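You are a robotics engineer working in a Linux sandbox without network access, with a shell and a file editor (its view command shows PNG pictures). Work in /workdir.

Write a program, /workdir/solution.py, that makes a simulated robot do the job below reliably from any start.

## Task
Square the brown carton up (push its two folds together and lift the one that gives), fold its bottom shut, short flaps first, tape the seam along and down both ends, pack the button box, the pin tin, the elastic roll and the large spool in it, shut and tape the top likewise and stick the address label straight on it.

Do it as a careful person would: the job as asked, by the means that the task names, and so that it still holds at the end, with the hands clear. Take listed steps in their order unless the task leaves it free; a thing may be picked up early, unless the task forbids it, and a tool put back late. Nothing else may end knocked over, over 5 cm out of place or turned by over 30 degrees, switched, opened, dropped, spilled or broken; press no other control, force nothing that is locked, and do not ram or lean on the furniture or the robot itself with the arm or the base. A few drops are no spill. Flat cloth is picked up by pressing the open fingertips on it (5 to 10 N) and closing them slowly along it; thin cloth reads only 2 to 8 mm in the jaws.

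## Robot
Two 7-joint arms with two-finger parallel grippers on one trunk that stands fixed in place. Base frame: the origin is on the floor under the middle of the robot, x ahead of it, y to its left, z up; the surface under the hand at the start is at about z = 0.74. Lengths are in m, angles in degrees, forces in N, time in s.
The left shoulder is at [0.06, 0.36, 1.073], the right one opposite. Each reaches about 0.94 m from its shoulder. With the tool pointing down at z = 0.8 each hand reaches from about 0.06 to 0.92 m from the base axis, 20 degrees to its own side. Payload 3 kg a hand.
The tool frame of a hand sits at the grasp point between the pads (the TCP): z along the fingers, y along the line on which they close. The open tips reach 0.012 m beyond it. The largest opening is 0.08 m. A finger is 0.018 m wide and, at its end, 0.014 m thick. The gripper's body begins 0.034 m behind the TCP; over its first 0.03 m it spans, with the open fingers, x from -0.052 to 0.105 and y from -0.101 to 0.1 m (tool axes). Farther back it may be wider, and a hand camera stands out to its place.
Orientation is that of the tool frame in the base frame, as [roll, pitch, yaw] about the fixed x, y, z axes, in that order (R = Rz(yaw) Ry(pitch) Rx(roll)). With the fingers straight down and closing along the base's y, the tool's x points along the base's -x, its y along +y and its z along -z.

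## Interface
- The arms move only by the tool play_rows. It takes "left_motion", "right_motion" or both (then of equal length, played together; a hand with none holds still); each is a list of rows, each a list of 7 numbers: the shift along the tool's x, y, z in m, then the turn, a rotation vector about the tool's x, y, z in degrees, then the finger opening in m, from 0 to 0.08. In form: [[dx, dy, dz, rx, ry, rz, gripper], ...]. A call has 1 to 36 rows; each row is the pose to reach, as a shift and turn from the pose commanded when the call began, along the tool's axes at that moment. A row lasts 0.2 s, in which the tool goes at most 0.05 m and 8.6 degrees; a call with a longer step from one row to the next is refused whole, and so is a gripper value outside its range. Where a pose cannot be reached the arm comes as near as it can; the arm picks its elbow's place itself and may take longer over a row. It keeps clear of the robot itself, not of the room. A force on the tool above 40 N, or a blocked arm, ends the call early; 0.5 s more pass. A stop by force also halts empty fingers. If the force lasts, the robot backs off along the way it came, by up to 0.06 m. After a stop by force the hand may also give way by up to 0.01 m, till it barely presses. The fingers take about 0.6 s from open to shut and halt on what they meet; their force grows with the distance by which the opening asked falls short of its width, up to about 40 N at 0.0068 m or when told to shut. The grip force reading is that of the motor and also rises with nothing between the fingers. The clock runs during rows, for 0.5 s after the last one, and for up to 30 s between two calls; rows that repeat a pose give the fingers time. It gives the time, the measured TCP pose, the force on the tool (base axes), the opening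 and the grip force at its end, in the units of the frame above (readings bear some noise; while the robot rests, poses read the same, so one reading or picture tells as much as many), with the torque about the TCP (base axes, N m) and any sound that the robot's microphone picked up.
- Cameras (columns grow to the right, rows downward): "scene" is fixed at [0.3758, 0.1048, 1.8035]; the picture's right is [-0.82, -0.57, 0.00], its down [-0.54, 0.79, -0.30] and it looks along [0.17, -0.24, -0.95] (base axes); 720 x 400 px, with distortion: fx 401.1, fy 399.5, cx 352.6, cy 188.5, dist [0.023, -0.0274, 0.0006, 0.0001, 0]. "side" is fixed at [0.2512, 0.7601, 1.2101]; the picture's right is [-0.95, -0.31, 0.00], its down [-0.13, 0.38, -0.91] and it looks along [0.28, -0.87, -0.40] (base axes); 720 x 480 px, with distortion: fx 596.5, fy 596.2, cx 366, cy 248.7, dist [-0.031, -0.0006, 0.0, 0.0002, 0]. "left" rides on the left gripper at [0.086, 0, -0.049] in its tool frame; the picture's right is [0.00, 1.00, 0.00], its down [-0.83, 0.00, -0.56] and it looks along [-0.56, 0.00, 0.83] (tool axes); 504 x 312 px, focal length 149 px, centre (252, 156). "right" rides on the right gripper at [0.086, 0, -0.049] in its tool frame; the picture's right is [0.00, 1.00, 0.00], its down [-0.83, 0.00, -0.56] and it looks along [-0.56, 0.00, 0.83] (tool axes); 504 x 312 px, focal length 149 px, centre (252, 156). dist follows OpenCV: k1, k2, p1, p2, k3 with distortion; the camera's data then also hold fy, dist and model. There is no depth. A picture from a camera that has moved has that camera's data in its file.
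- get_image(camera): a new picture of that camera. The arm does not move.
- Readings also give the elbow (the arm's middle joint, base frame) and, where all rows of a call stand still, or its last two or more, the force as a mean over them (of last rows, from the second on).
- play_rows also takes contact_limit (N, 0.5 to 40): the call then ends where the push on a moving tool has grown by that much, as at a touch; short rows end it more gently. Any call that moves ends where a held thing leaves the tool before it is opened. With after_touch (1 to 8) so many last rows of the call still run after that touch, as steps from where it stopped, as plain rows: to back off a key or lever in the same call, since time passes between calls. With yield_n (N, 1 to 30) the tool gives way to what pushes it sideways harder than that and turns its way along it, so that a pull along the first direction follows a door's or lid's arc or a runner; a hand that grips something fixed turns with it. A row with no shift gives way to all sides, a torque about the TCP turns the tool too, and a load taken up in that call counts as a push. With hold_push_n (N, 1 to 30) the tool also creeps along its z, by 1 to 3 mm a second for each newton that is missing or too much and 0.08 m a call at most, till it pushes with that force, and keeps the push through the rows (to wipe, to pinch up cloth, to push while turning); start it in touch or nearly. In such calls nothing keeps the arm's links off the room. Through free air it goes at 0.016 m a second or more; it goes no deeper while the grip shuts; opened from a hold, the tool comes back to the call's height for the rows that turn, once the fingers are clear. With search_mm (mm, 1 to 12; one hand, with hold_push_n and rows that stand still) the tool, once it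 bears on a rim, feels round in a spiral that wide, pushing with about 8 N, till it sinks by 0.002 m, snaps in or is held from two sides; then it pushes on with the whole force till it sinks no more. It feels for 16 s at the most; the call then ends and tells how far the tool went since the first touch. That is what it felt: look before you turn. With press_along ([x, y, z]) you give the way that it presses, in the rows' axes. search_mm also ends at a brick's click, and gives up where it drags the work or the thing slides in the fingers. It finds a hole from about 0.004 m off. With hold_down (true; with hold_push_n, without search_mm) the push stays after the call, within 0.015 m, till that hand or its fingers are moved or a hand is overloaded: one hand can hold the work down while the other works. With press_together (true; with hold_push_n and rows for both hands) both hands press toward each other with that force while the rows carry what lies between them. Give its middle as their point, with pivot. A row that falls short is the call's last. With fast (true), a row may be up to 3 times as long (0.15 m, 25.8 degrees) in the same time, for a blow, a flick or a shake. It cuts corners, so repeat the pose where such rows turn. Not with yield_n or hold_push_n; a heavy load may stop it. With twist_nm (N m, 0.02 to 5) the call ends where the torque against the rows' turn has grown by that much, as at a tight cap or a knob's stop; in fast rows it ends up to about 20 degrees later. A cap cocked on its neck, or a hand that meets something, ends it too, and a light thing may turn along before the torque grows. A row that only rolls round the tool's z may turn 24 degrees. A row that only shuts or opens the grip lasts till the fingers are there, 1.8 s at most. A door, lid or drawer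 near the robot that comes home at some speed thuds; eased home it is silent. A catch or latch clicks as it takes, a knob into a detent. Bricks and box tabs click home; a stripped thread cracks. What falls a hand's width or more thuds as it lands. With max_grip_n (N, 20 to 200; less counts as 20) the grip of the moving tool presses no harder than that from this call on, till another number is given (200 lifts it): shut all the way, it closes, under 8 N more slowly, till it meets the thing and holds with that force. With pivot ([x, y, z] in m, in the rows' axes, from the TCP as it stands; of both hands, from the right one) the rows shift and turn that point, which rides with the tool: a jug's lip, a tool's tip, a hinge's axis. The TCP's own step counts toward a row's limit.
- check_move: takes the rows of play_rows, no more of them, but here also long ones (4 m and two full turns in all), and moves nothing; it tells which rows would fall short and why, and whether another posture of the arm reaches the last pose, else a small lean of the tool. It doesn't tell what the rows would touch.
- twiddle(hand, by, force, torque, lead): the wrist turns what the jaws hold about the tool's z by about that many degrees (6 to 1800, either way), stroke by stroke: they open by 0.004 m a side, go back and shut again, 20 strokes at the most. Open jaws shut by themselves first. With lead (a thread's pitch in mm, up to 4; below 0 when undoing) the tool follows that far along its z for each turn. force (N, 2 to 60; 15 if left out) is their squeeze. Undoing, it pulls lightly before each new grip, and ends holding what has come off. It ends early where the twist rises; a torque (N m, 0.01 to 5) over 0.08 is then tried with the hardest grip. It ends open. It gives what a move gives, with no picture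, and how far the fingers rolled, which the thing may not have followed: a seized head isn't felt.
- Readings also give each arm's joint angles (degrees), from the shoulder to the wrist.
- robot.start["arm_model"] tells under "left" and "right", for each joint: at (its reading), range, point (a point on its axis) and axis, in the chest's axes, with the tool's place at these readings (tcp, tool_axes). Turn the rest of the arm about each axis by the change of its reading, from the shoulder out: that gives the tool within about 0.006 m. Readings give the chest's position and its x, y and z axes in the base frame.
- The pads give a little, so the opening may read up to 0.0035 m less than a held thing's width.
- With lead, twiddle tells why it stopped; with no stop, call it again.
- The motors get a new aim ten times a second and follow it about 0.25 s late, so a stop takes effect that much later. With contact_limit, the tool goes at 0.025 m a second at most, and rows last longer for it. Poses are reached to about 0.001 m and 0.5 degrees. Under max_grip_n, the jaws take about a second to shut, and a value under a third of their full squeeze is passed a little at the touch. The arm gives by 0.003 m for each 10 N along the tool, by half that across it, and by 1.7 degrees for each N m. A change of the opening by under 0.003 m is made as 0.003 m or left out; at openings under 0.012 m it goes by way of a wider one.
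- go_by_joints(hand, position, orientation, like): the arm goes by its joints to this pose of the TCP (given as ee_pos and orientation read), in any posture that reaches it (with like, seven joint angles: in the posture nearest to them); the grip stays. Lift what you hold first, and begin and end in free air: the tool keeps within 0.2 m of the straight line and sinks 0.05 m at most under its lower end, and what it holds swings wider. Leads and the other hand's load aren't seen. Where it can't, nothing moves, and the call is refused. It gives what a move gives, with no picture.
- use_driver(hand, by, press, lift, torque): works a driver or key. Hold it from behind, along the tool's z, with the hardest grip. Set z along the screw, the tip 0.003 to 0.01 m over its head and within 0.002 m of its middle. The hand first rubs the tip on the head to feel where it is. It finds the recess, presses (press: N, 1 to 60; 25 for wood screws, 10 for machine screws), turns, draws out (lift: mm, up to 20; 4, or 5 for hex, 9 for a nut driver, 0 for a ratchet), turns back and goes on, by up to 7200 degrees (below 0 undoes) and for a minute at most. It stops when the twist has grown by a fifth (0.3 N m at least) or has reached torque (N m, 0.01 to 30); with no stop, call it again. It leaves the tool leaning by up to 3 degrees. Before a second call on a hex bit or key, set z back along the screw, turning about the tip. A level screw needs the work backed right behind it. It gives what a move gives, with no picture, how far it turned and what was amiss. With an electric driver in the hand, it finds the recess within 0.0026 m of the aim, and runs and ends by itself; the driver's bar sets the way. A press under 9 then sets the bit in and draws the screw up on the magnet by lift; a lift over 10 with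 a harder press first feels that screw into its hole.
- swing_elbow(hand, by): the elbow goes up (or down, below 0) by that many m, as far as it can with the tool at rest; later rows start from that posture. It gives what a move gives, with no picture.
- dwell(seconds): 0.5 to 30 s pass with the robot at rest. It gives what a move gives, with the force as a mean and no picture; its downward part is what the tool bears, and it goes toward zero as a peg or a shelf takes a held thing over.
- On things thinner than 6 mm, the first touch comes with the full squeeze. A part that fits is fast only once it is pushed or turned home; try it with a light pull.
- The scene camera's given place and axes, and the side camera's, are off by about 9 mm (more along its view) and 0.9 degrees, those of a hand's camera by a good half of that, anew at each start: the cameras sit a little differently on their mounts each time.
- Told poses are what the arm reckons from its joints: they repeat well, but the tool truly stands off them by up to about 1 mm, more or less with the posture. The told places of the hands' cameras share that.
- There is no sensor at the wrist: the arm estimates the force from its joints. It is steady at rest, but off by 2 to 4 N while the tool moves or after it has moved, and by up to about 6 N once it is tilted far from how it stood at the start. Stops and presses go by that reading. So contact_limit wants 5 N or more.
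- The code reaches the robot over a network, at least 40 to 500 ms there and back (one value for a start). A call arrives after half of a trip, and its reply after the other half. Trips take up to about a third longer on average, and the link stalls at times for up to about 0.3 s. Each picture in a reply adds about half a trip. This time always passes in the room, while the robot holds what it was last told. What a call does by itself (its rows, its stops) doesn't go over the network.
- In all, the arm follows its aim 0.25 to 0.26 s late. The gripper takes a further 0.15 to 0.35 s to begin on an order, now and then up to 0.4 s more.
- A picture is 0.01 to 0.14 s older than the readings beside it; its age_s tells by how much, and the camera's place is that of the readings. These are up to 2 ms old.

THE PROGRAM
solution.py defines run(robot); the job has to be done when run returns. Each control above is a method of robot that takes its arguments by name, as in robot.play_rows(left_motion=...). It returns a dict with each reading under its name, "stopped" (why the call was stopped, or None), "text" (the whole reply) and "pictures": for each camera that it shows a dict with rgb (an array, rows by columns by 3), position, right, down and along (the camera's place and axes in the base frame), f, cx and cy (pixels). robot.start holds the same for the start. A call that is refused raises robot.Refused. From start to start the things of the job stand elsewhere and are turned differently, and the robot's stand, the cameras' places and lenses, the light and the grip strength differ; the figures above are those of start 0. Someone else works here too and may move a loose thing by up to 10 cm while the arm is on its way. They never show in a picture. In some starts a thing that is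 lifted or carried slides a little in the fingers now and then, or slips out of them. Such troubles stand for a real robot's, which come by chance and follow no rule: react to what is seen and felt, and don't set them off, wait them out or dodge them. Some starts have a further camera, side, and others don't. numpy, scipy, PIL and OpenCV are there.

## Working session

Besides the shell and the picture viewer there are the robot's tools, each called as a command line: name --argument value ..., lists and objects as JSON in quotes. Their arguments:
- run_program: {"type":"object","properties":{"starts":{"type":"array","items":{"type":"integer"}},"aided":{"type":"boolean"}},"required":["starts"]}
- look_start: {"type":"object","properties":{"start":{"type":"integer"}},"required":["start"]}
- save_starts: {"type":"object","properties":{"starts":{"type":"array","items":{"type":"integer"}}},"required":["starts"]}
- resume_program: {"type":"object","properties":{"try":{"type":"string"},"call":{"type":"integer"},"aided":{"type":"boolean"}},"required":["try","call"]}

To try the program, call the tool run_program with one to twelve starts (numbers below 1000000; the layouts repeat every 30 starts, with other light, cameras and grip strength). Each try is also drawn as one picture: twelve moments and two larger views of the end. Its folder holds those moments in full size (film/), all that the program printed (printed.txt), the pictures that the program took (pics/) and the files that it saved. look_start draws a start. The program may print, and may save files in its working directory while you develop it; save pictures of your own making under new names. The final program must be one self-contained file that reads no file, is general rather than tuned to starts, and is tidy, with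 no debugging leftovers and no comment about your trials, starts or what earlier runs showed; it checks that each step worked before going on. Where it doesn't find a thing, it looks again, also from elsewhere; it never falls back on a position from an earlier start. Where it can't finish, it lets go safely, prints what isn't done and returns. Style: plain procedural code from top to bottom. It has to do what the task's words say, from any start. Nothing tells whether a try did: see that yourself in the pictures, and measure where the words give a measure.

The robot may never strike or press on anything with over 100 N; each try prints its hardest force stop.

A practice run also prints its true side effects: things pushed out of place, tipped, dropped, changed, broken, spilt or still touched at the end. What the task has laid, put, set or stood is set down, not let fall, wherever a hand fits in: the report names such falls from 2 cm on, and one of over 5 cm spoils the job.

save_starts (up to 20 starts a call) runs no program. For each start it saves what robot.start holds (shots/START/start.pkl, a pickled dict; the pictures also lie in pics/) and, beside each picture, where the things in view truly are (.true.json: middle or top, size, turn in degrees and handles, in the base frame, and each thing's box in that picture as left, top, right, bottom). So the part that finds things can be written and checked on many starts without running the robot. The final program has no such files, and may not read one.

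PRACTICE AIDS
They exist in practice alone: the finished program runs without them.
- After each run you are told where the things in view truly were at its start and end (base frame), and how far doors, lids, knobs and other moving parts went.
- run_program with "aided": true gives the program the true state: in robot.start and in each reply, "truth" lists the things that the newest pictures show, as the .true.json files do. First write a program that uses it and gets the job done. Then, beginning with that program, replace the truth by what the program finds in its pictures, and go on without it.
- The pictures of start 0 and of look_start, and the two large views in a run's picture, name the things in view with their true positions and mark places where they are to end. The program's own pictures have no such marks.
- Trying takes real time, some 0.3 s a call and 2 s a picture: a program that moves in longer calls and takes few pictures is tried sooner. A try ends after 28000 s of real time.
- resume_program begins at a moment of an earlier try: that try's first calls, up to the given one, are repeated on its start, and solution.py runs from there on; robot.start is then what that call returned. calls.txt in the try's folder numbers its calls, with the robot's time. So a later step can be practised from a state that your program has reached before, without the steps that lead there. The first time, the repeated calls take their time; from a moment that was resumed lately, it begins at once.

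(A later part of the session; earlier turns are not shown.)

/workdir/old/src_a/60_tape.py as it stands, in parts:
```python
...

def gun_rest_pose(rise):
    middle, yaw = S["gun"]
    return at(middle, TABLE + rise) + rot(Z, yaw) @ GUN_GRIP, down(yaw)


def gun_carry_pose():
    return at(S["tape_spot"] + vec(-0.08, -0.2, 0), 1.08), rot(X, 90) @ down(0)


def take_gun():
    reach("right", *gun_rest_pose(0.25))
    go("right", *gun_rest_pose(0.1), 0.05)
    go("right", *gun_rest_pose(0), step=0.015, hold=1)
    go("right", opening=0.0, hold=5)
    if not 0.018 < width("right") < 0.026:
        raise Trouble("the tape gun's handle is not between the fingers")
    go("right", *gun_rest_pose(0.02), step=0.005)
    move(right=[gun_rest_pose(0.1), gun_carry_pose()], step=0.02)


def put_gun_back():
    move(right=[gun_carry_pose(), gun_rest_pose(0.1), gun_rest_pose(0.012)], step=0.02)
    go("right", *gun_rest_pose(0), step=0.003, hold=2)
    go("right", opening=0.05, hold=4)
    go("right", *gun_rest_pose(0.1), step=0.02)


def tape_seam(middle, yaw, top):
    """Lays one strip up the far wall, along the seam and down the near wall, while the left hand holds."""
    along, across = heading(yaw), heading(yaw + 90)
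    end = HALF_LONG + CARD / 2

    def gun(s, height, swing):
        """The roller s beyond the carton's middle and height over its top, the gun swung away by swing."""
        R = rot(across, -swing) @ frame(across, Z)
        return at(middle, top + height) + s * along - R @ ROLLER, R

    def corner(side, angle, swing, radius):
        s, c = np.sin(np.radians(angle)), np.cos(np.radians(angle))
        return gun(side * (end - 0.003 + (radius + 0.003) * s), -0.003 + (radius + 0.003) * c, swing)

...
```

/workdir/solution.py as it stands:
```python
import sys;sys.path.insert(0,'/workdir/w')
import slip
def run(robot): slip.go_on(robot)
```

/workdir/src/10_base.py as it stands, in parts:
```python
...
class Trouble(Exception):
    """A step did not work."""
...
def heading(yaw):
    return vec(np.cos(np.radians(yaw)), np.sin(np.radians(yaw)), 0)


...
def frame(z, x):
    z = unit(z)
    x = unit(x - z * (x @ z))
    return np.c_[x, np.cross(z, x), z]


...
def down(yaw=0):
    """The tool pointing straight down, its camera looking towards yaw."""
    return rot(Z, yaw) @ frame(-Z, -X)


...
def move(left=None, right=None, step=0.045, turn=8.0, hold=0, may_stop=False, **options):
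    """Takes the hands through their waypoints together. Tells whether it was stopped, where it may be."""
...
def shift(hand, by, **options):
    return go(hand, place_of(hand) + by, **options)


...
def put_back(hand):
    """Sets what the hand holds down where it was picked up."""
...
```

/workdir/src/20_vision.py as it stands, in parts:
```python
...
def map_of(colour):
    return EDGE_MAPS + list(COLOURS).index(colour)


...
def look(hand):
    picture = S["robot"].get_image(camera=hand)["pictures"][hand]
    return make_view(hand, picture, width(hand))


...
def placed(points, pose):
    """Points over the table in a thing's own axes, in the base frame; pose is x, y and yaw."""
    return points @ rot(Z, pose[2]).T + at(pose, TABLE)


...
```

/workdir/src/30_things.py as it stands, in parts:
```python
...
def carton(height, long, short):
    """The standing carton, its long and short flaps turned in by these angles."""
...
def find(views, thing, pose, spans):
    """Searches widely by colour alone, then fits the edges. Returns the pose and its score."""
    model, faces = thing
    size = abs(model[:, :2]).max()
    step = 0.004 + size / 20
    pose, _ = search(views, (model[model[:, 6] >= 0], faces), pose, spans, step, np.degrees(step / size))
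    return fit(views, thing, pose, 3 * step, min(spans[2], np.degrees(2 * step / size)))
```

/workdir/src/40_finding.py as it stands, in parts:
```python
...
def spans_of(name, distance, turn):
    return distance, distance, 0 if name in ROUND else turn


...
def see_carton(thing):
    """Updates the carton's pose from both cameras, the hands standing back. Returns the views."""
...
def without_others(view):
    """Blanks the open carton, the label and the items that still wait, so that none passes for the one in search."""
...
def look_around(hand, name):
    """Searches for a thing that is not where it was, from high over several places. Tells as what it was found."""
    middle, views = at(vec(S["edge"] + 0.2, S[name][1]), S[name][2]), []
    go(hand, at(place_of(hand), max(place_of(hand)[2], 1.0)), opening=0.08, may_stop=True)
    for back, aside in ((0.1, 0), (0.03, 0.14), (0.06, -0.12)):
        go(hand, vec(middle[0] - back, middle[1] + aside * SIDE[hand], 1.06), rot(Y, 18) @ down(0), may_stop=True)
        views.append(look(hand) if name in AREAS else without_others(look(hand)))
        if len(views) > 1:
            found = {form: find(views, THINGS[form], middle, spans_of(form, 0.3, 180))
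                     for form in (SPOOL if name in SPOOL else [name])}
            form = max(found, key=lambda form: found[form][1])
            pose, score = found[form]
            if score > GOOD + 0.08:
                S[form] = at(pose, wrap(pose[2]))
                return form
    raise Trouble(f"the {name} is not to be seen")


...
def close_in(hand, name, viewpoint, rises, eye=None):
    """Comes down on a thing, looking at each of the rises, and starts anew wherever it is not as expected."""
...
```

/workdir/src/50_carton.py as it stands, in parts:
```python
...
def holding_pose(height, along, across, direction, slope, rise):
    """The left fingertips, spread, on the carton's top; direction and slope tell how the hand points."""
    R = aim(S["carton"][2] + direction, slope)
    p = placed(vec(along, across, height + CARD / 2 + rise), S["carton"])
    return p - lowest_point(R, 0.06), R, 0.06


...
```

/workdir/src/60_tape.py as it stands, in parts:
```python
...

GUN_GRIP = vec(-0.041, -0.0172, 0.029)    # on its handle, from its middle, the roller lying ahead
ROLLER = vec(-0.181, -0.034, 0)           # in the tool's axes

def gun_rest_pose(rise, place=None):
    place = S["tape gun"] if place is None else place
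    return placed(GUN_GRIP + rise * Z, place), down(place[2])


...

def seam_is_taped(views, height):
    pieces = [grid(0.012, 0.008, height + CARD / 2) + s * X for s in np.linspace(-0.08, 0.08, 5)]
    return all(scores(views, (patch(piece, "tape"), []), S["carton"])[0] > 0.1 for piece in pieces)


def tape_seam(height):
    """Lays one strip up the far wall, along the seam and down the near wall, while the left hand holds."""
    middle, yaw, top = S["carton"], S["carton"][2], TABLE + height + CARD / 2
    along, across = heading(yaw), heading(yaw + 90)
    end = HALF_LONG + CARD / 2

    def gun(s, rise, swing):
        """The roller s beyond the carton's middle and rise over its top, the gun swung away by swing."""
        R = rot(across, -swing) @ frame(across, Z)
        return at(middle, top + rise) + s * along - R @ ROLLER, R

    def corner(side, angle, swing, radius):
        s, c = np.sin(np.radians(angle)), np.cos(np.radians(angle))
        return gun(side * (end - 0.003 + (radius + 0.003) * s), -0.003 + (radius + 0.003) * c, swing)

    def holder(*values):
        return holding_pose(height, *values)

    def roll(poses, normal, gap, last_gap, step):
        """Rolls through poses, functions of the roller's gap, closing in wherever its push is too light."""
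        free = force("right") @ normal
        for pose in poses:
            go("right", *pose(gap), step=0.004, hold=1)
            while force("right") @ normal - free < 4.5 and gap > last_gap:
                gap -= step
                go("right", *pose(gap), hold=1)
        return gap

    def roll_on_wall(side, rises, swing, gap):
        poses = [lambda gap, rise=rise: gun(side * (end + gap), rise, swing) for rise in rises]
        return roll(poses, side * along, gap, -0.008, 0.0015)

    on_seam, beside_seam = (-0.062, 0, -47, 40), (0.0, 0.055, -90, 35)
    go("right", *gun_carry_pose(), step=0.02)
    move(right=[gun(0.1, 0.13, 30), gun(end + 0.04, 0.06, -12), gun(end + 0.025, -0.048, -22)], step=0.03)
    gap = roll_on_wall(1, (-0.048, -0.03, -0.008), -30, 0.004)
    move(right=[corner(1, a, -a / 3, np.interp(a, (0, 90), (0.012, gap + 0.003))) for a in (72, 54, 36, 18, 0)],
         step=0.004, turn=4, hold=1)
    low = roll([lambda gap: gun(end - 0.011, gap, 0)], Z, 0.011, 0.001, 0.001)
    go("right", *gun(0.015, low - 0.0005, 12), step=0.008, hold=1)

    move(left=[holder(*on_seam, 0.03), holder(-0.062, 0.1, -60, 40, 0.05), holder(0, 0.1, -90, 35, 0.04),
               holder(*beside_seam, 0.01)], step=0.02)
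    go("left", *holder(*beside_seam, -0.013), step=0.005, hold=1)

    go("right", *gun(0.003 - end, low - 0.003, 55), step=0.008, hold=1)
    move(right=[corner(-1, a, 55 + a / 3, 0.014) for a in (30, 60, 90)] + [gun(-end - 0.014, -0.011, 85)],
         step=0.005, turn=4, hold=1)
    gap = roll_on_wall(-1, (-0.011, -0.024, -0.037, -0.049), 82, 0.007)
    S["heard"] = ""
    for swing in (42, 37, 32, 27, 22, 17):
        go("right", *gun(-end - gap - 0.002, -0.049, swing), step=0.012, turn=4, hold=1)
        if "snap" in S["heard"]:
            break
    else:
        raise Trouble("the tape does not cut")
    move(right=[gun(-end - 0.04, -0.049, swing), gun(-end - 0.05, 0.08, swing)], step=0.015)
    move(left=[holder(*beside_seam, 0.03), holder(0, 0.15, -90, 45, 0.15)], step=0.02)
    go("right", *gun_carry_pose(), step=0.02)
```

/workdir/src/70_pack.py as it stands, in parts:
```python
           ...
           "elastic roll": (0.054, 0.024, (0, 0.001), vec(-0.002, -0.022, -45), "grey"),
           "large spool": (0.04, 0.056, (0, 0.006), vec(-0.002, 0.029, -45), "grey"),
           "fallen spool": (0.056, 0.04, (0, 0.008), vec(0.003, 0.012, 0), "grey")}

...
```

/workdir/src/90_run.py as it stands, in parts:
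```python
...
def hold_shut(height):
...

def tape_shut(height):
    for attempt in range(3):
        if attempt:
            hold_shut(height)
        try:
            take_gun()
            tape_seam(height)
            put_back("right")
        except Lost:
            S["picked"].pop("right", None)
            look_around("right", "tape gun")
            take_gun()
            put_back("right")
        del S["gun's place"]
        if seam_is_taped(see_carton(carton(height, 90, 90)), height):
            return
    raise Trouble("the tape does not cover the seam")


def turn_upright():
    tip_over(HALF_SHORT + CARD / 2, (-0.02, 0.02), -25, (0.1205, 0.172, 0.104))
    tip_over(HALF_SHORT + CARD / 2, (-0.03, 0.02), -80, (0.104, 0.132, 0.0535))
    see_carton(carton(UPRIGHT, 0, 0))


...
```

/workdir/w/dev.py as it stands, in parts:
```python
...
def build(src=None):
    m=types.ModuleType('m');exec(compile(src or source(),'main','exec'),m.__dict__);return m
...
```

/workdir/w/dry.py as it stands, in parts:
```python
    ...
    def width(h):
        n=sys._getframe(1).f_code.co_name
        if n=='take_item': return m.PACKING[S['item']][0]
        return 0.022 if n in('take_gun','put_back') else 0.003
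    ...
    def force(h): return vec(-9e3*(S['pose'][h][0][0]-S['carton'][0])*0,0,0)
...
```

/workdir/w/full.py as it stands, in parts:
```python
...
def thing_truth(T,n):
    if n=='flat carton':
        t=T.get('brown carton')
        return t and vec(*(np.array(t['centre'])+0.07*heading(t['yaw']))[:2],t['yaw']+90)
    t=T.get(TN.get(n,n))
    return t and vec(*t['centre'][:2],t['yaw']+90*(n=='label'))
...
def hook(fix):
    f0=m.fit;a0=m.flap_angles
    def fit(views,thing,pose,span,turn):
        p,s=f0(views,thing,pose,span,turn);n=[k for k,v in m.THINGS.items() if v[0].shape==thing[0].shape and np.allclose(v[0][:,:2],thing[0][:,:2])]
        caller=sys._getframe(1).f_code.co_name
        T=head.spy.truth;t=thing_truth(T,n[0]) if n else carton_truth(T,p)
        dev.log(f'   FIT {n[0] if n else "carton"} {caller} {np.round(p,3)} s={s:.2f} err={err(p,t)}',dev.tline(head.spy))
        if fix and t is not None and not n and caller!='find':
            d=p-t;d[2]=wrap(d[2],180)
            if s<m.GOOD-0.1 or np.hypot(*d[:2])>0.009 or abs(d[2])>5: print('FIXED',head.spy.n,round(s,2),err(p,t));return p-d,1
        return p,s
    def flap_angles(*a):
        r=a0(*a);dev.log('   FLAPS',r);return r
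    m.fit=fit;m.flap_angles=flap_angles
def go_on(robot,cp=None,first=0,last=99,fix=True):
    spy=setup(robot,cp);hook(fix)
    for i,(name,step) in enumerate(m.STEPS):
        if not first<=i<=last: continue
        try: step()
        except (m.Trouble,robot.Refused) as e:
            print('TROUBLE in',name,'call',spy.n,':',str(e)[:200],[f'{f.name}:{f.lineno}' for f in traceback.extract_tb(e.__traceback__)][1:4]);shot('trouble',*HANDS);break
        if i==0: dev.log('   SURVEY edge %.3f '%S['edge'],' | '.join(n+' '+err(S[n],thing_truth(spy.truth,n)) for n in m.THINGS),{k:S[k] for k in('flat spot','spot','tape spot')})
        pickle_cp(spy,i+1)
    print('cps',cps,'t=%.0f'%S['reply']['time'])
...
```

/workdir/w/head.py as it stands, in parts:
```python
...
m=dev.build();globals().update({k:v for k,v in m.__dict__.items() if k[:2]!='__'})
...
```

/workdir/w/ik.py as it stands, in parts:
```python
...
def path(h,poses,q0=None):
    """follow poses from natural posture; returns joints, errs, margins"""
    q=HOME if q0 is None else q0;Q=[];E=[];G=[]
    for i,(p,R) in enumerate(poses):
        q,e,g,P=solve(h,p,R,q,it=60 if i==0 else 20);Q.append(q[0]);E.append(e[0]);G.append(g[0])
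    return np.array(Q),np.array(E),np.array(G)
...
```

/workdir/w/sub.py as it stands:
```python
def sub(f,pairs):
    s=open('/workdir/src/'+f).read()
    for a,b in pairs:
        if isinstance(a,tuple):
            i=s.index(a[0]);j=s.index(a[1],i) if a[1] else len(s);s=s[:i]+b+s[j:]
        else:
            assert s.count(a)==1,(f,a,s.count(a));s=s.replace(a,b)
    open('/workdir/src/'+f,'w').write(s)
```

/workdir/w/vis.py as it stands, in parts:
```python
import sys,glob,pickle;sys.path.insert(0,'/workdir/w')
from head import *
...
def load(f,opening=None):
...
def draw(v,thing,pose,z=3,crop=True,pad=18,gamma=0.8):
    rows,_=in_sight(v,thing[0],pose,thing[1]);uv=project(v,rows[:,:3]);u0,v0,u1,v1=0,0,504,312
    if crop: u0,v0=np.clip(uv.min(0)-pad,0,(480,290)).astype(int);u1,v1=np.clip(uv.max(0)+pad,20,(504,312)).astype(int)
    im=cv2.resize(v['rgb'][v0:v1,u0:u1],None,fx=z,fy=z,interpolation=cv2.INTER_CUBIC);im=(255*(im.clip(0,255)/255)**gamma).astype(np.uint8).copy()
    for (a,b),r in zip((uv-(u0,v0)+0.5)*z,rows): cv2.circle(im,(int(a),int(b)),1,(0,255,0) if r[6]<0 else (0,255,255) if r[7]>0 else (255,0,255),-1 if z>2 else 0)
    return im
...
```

```bash
cd /workdir; cat > /tmp/e4.py <<'E'
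import sys;sys.path.insert(0,'/workdir/w')
from sub import sub
sub('60_tape.py',[
(('GUN_GRIP = ','\n\ndef gun_rest_pose'),'''GUN_GRIP = vec(-0.041, -0.0172, 0.025)    # on its handle, from its middle, the roller lying ahead
ROLLER = vec(-0.181, -0.034, -0.004)      # in the tool's axes
END = HALF_LONG + CARD / 2
'''),
(('def gun_rest_pose','def seam_is_taped'),'''def gun_rest_pose(rise):
    return placed(GUN_GRIP + rise * Z, S["tape gun"]), down(S["tape gun"][2])


def gun_carry_pose():
    return at(S["tape spot"] + vec(-0.08, -0.2, 0), 1.08), rot(X, 90) @ down(0)


def gun_pose(height, s, rise, swing):
    """The roller s beyond the carton's middle and rise over its top, the gun swung away by swing."""
    across = heading(S["carton"][2] + 90)
    R = rot(across, -swing) @ frame(across, Z)
    return placed(vec(s, 0, height + CARD / 2 + rise), S["carton"]) - R @ ROLLER, R


def gun_seat():
    """How wide the handle shows under the camera, and down to which row it shows between the fingers."""
    red = look("right")["maps"][map_of("red"), :, 130:375] > 0
    widths = red.sum(1)
    return widths[20:120].mean(), 150 + np.clip(widths[150:300] / (0.5 * widths[200:230].mean() + 1), 0, 1).sum()


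def take_gun():
    """Grips and lifts the gun. Returns how it sat in the fingers."""
    for _ in range(3):
        close_in("right", "tape gun", lambda name, rise: gun_rest_pose(rise), (0.16, 0.07))
        go("right", *gun_rest_pose(0.045), 0.05, step=0.02)
        if not go("right", *gun_rest_pose(0), step=0.015, hold=1, may_stop=True):
            go("right", opening=0.0, hold=5)
            if 0.018 < width("right") < 0.026:
                seat = gun_seat()
                S["tape gun"] = S.setdefault("gun's place", S["tape gun"])
                S["picked"]["right"] = gun_rest_pose(0)
                shift("right", 0.02 * Z, step=0.005)
                shift("right", 0.08 * Z, step=0.02)
                return seat
            go("right", opening=0.05, hold=4)
        shift("right", 0.1 * Z)
    raise Trouble("the tape gun's handle does not come between the fingers")


def find_lost_gun():
    S["picked"].pop("right", None)
    look_around("right", "tape gun")


def bring_gun(height):
    """Brings the gun to the carton's far wall, and grips it anew if it has slid in the fingers on the way."""
    way = [gun_carry_pose(), gun_pose(height, 0.1, 0.13, 30), gun_pose(height, END + 0.04, 0.06, -12)]
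    for _ in range(5):
        try:
            seat = take_gun()
            move(right=way[0], step=0.02)
            move(right=way[1:], step=0.03)
            now = gun_seat()
            if abs(now[0] - seat[0]) < 0.14 * seat[0] and abs(now[1] - seat[1]) < 5:
                return
            move(right=way[::-1], step=0.03)
            put_back("right")
        except Lost:
            find_lost_gun()
    raise Trouble("the tape gun keeps slipping")


'''),
(('def tape_seam(height):',None),'''def tape_seam(height):
    """Lays a strip up the far wall, along the seam and down the near wall, while the left hand holds the flaps.

    Tells whether the tape was heard to run from the far wall on, in one piece.
    """
    along = heading(S["carton"][2])

    def gun(*values):
        return gun_pose(height, *values)

    def corner(side, angle, swing, radius):
        s, c = np.sin(np.radians(angle)), np.cos(np.radians(angle))
        return gun(side * (END - 0.003 + (radius + 0.003) * s), -0.003 + (radius + 0.003) * c, swing)

    def holder(*values):
        return holding_pose(height, *values)

    def roll(poses, normal, gap, last_gap, step):
        """Rolls through poses, functions of the roller's gap, closing in wherever its push is too light."""
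        free = force("right") @ normal
        for pose in poses:
            go("right", *pose(gap), step=0.004, hold=1)
            while force("right") @ normal - free < 4.5 and gap > last_gap:
                gap -= step
                go("right", *pose(gap), hold=1)
        return gap

    def roll_on_wall(side, rises, swing, gap):
        poses = [lambda gap, rise=rise: gun(side * (END + gap), rise, swing) for rise in rises]
        return roll(poses, side * along, gap, -0.008, 0.0015)

    def cut(gap, free):
        """Swings the gun upright, the roller on the near wall, until the blade parts the tape."""
        for swing in (42, 37, 32, 27, 22):
            go("right", *gun(-END - gap, -0.049, swing), step=0.012, turn=4, hold=1)
            while "snap" not in S["heard"] and (free - force("right")) @ along < 3 and gap > -0.008:
                gap -= 0.0015
                go("right", *gun(-END - gap, -0.049, swing), hold=1)
            if "snap" in S["heard"]:
                return swing
        raise Trouble("the tape does not cut")

    on_seam, beside_seam = (-0.062, 0, -47, 40), (0.0, 0.055, -90, 35)
    S["heard"] = ""
    go("right", *gun(END + 0.025, -0.048, -22), step=0.03)
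    gap = roll_on_wall(1, (-0.048, -0.03, -0.008), -30, 0.004)
    started = "rip" in S["heard"]
    move(right=[corner(1, a, -a / 3, np.interp(a, (0, 90), (0.012, gap + 0.003))) for a in (72, 54, 36, 18, 0)],
         step=0.004, turn=4, hold=1)
    low = roll([lambda gap: gun(END - 0.011, gap, 0)], Z, 0.011, 0.001, 0.001)
    go("right", *gun(0.015, low - 0.0005, 12), step=0.008, hold=1)

    move(left=[holder(*on_seam, 0.03), holder(-0.062, 0.1, -60, 40, 0.05), holder(0, 0.1, -90, 35, 0.04),
               holder(*beside_seam, 0.01)], step=0.02)
    go("left", *holder(*beside_seam, -0.013), step=0.005, hold=1)

    go("right", *gun(0.003 - END, low - 0.003, 55), step=0.008, hold=1)
    move(right=[corner(-1, a, 55 + a / 3, 0.014) for a in (30, 60, 90)] + [gun(-END - 0.014, -0.011, 85)],
         step=0.005, turn=4, hold=1)
    free = force("right")
    gap = roll_on_wall(-1, (-0.011, -0.024, -0.037, -0.049), 82, 0.007)
    whole, S["heard"] = started and "snap" not in S["heard"], ""
    swing = cut(gap + 0.002, free)
    move(right=[gun(-END - 0.04, -0.049, swing), gun(-END - 0.05, 0.08, swing)], step=0.015)
    move(left=[holder(*beside_seam, 0.03), holder(0, 0.15, -90, 45, 0.15)], step=0.02)
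    go("right", *gun_carry_pose(), step=0.02)
    return whole
'''),
])
sub('90_run.py',[
(('def tape_shut(height):','def turn_upright'),'''def tape_shut(height):
    for attempt in range(3):
        if attempt:
            hold_shut(height)
        bring_gun(height)
        whole = False
        try:
            whole = tape_seam(height)
            put_back("right")
        except Lost:
            find_lost_gun()
            take_gun()
            put_back("right")
        del S["gun's place"]
        if seam_is_taped(see_carton(carton(height, 90, 90)), height) and (whole or attempt == 2):
            return
    raise Trouble("the tape does not cover the seam")


'''),
])
sub('../w/full.py',[
("    m.fit=fit;m.flap_angles=flap_angles","""    def logged(name):
        f=getattr(m,name)
        def g(*a):
            r=f(*a);dev.log('   VAL',name,np.round(r,3));return r
        setattr(m,name,g)
    for n in('gun_seat','share_in_carton','tape_seam','seam_is_taped'): logged(n)
    m.fit=fit;m.flap_angles=flap_angles"""),
("for n in m.THINGS),","for n in list(m.THINGS)[:8]),"),
("    if n=='flat carton':","    if n=='fallen spool': n='large spool'\n    if n=='flat carton':"),
])
E
python /tmp/e4.py; cat > w/t2.py <<'E'
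import sys;sys.path.insert(0,'/workdir/w')
from vis import *
import time
fs=sorted(glob.glob('runs/086_start32/p25*look_around.png'))
vs=[load(f) for f in fs];S['waiting']=[];vs=[without_others(v) for v in vs];t0=time.time()
for form in SPOOL: print(form,find(vs,THINGS[form],vec(S['edge']+0.2,0.07,0),spans_of(form,0.3,180)),time.time()-t0)
print(vs[0]['truth']['large spool'])
ims=[draw(v,THINGS['fallen spool'],vec(0.656,0.125,27+0),z=6) for v in vs]
fs=sorted(glob.glob('runs/086_start33/p*look_around.png'));vs=[load(f) for f in fs]
for n in(2,3): print(find(vs[:n],THINGS['tape gun'],vec(S['edge']+0.2,-0.44,26),spans_of('tape gun',0.3,180)),time.time()-t0)
E
python w/t2.py; cat w/dry.py | head -50
```

```text
large spool (array([ 0.9761, -0.1453,  0.    ]), np.float64(0.36996999454259527)) 0.04525923728942871
fallen spool (array([  0.6574,   0.1272, -63.6099]), np.float64(0.7472977685716211)) 1.1735689640045166
{'name': 'large spool', 'centre': [0.656, 0.125, 0.768], 'size': [0.04, 0.04, 0.056], 'yaw': 117.0, 'tilt': 90, 'foot_top_z': [0.741, 0.795]}
(array([ 0.6115, -0.4308, 29.6261]), np.float64(0.7748548687015002)) 2.5387415885925293
(array([ 0.612 , -0.4308, 30.0632]), np.float64(0.7667742946673285)) 4.201565980911255
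"""kinematic dry run: reach, joint limits and clearance of the hands from the other things"""
import warnings;warnings.simplefilter('ignore')
import sys,pickle,numpy as np,dev,ik
from scipy.spatial.transform import Rotation as Rot
L=pickle.load(open('/workdir/w/lay2.pkl','rb'))
L[18]['tape gun']=np.array([0.665,-0.44,10]);L[13]['board']=np.array([0.47,0.17,-90.]);L[23]['board']=np.array([0.485,0.05,-90.])
def dry(k,first=0,last=99):
    m=dev.build();S=m.S;d=L[k];vec=m.vec;rep={}
    class R:
        class Refused(Exception): pass
        def __init__(s):
            s.q={h:ik.HOME.copy() for h in m.HANDS};s.P={'left':(vec(.57,.31,.98),m.down(0)),'right':(vec(.62,-.29,1.08),m.down(0))};s.w={h:.08 for h in m.HANDS};s.start=s.reply()
        def reply(s):
            r={'stopped':None,'text':'heard snap'}
            for h in m.HANDS: r.update({h+'_ee_pos':s.P[h][0],h+'_orientation':Rot.from_matrix(s.P[h][1]).as_euler('xyz',degrees=True),h+'_force':[0,0,0],h+'_width':s.w[h]})
            return r
        def where(s):
            f=sys._getframe(2)
            while f.f_code.co_filename!='main' or f.f_code.co_name in('move','go','shift','both','touch','reach','<listcomp>'): f=f.f_back
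            return f.f_code.co_name
        def check(s,h,p,Rm,w,it):
            q,e,g,P=ik.solve(h,p,Rm,s.q[h],it=it)
            if e[0]>0.002: q,e,g,P=ik.solve(h,p,Rm,q,it=30)
            s.q[h]=q[0];key=(step,w,h[0])
            if e[0]>0.004: rep[key+('IK',)]=max(rep.get(key+('IK',),(0,)),(int(e[0]*1e3),tuple(np.round(p,2).tolist()),tuple(np.round(q[0]).astype(int).tolist())))
            for n,pts in obs.items():
                if n==S.get('item') or n in gone or (n=='tape gun' and w in('take_gun','put_back','tape_seam','close_in','roll_on_wall')and h=='right') or (n=='label' and w=='take_label'): continue
                c=m.clearance(p,Rm,s.w[h],pts);t=(pts-p)@Rm;c=min(c,np.maximum(np.hypot(t[:,0],t[:,1])-0.045,abs(t[:,2]+0.18)-0.09).min())
                if c<0.000: rep[key+(n,)]=min(rep.get(key+(n,),(99,)),(int(c*1e3),tuple(np.round(p,2).tolist()),'q',tuple(np.round(t[np.argmin([m.clearance(p,Rm,s.w[h],x[None]) for x in pts])],3).tolist())))
        def play_rows(s,**kw):
            w=s.where()
            for h in m.HANDS:
                rows=kw.get(h+'_motion')
                if not rows: continue
                p0,R0=S['pose'][h];last=s.P[h]
                if kw.get('contact_limit') and w=='let_into_carton': rows=rows[:8]
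                for i,r in enumerate(rows):
                    p,Rm=p0+R0@r[:3],R0@Rot.from_rotvec(np.radians(r[3:6])).as_matrix();s.w[h]=r[6]
                    if i==len(rows)-1 or np.linalg.norm(p-last[0])>0.03 or m.angle_between(Rm,last[1])>12: s.check(h,p,Rm,w,12);last=p,Rm
                s.P[h]=p,Rm
            return s.reply()
        def go_by_joints(s,hand,position,orientation,like):
            s.P[hand]=np.array(position),Rot.from_euler('xyz',orientation,degrees=True).as_matrix();q,e,g,_=ik.solve(hand,*s.P[hand],np.array(like,float)+np.outer((0,-90,90,-160,160),np.eye(7)[6]),it=40);s.q[hand]=q[np.argmin(e*1e5+abs(q-like).sum(1))];s.check(hand,*s.P[hand],s.where(),60);return s.reply()
        def dwell(s,seconds): return s.reply()
    m.begin(R());S.update({n:v for n,v in d.items() if v is not None});S['edge']=round((d['edge']-0.295)/0.05)*0.05+0.291;S['carton']=S['flat carton']
    for n,o in zip(m.ITEMS,((-.052,-.044),(.052,-.044),(-.052,.044),(.052,.044))):
        if d[n] is None: S[n]=m.at(m.placed(vec(*o,0),S['board']),S['board'][2])
    obs={n:m.placed(m.THINGS[n][0][m.THINGS[n][0][:,7]>0,:3],S[n]) for n in m.ITEMS+('tape gun',)};gone=set()
    obs['tape gun']=np.r_[obs['tape gun'],m.placed(m.HUB+m.circle(0.055,0.054),S['tape gun'])]
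    obs['label']=m.placed(m.grid(0.07,0.06,0.075,12)+0.014*m.X,S['label'])
```

```bash
cd /workdir; python - <<'E'
import sys;sys.path.insert(0,'/workdir/w')
from sub import sub
sub('40_finding.py',[('spans_of(form, 0.3, 180))','(0.25, *spans_of(form, 0.3, 180)[1:]))')])
E
printf "import sys;sys.path.insert(0,'/workdir/w')\nimport full\ndef run(robot): full.go_on(robot,fix=False)\n" > solution.py; python -c "
import sys;sys.path.insert(0,'w');import dev;dev.build()"; pip list 2>/dev/null | grep -i "flake\|lint"
```

```text
(no output)
```

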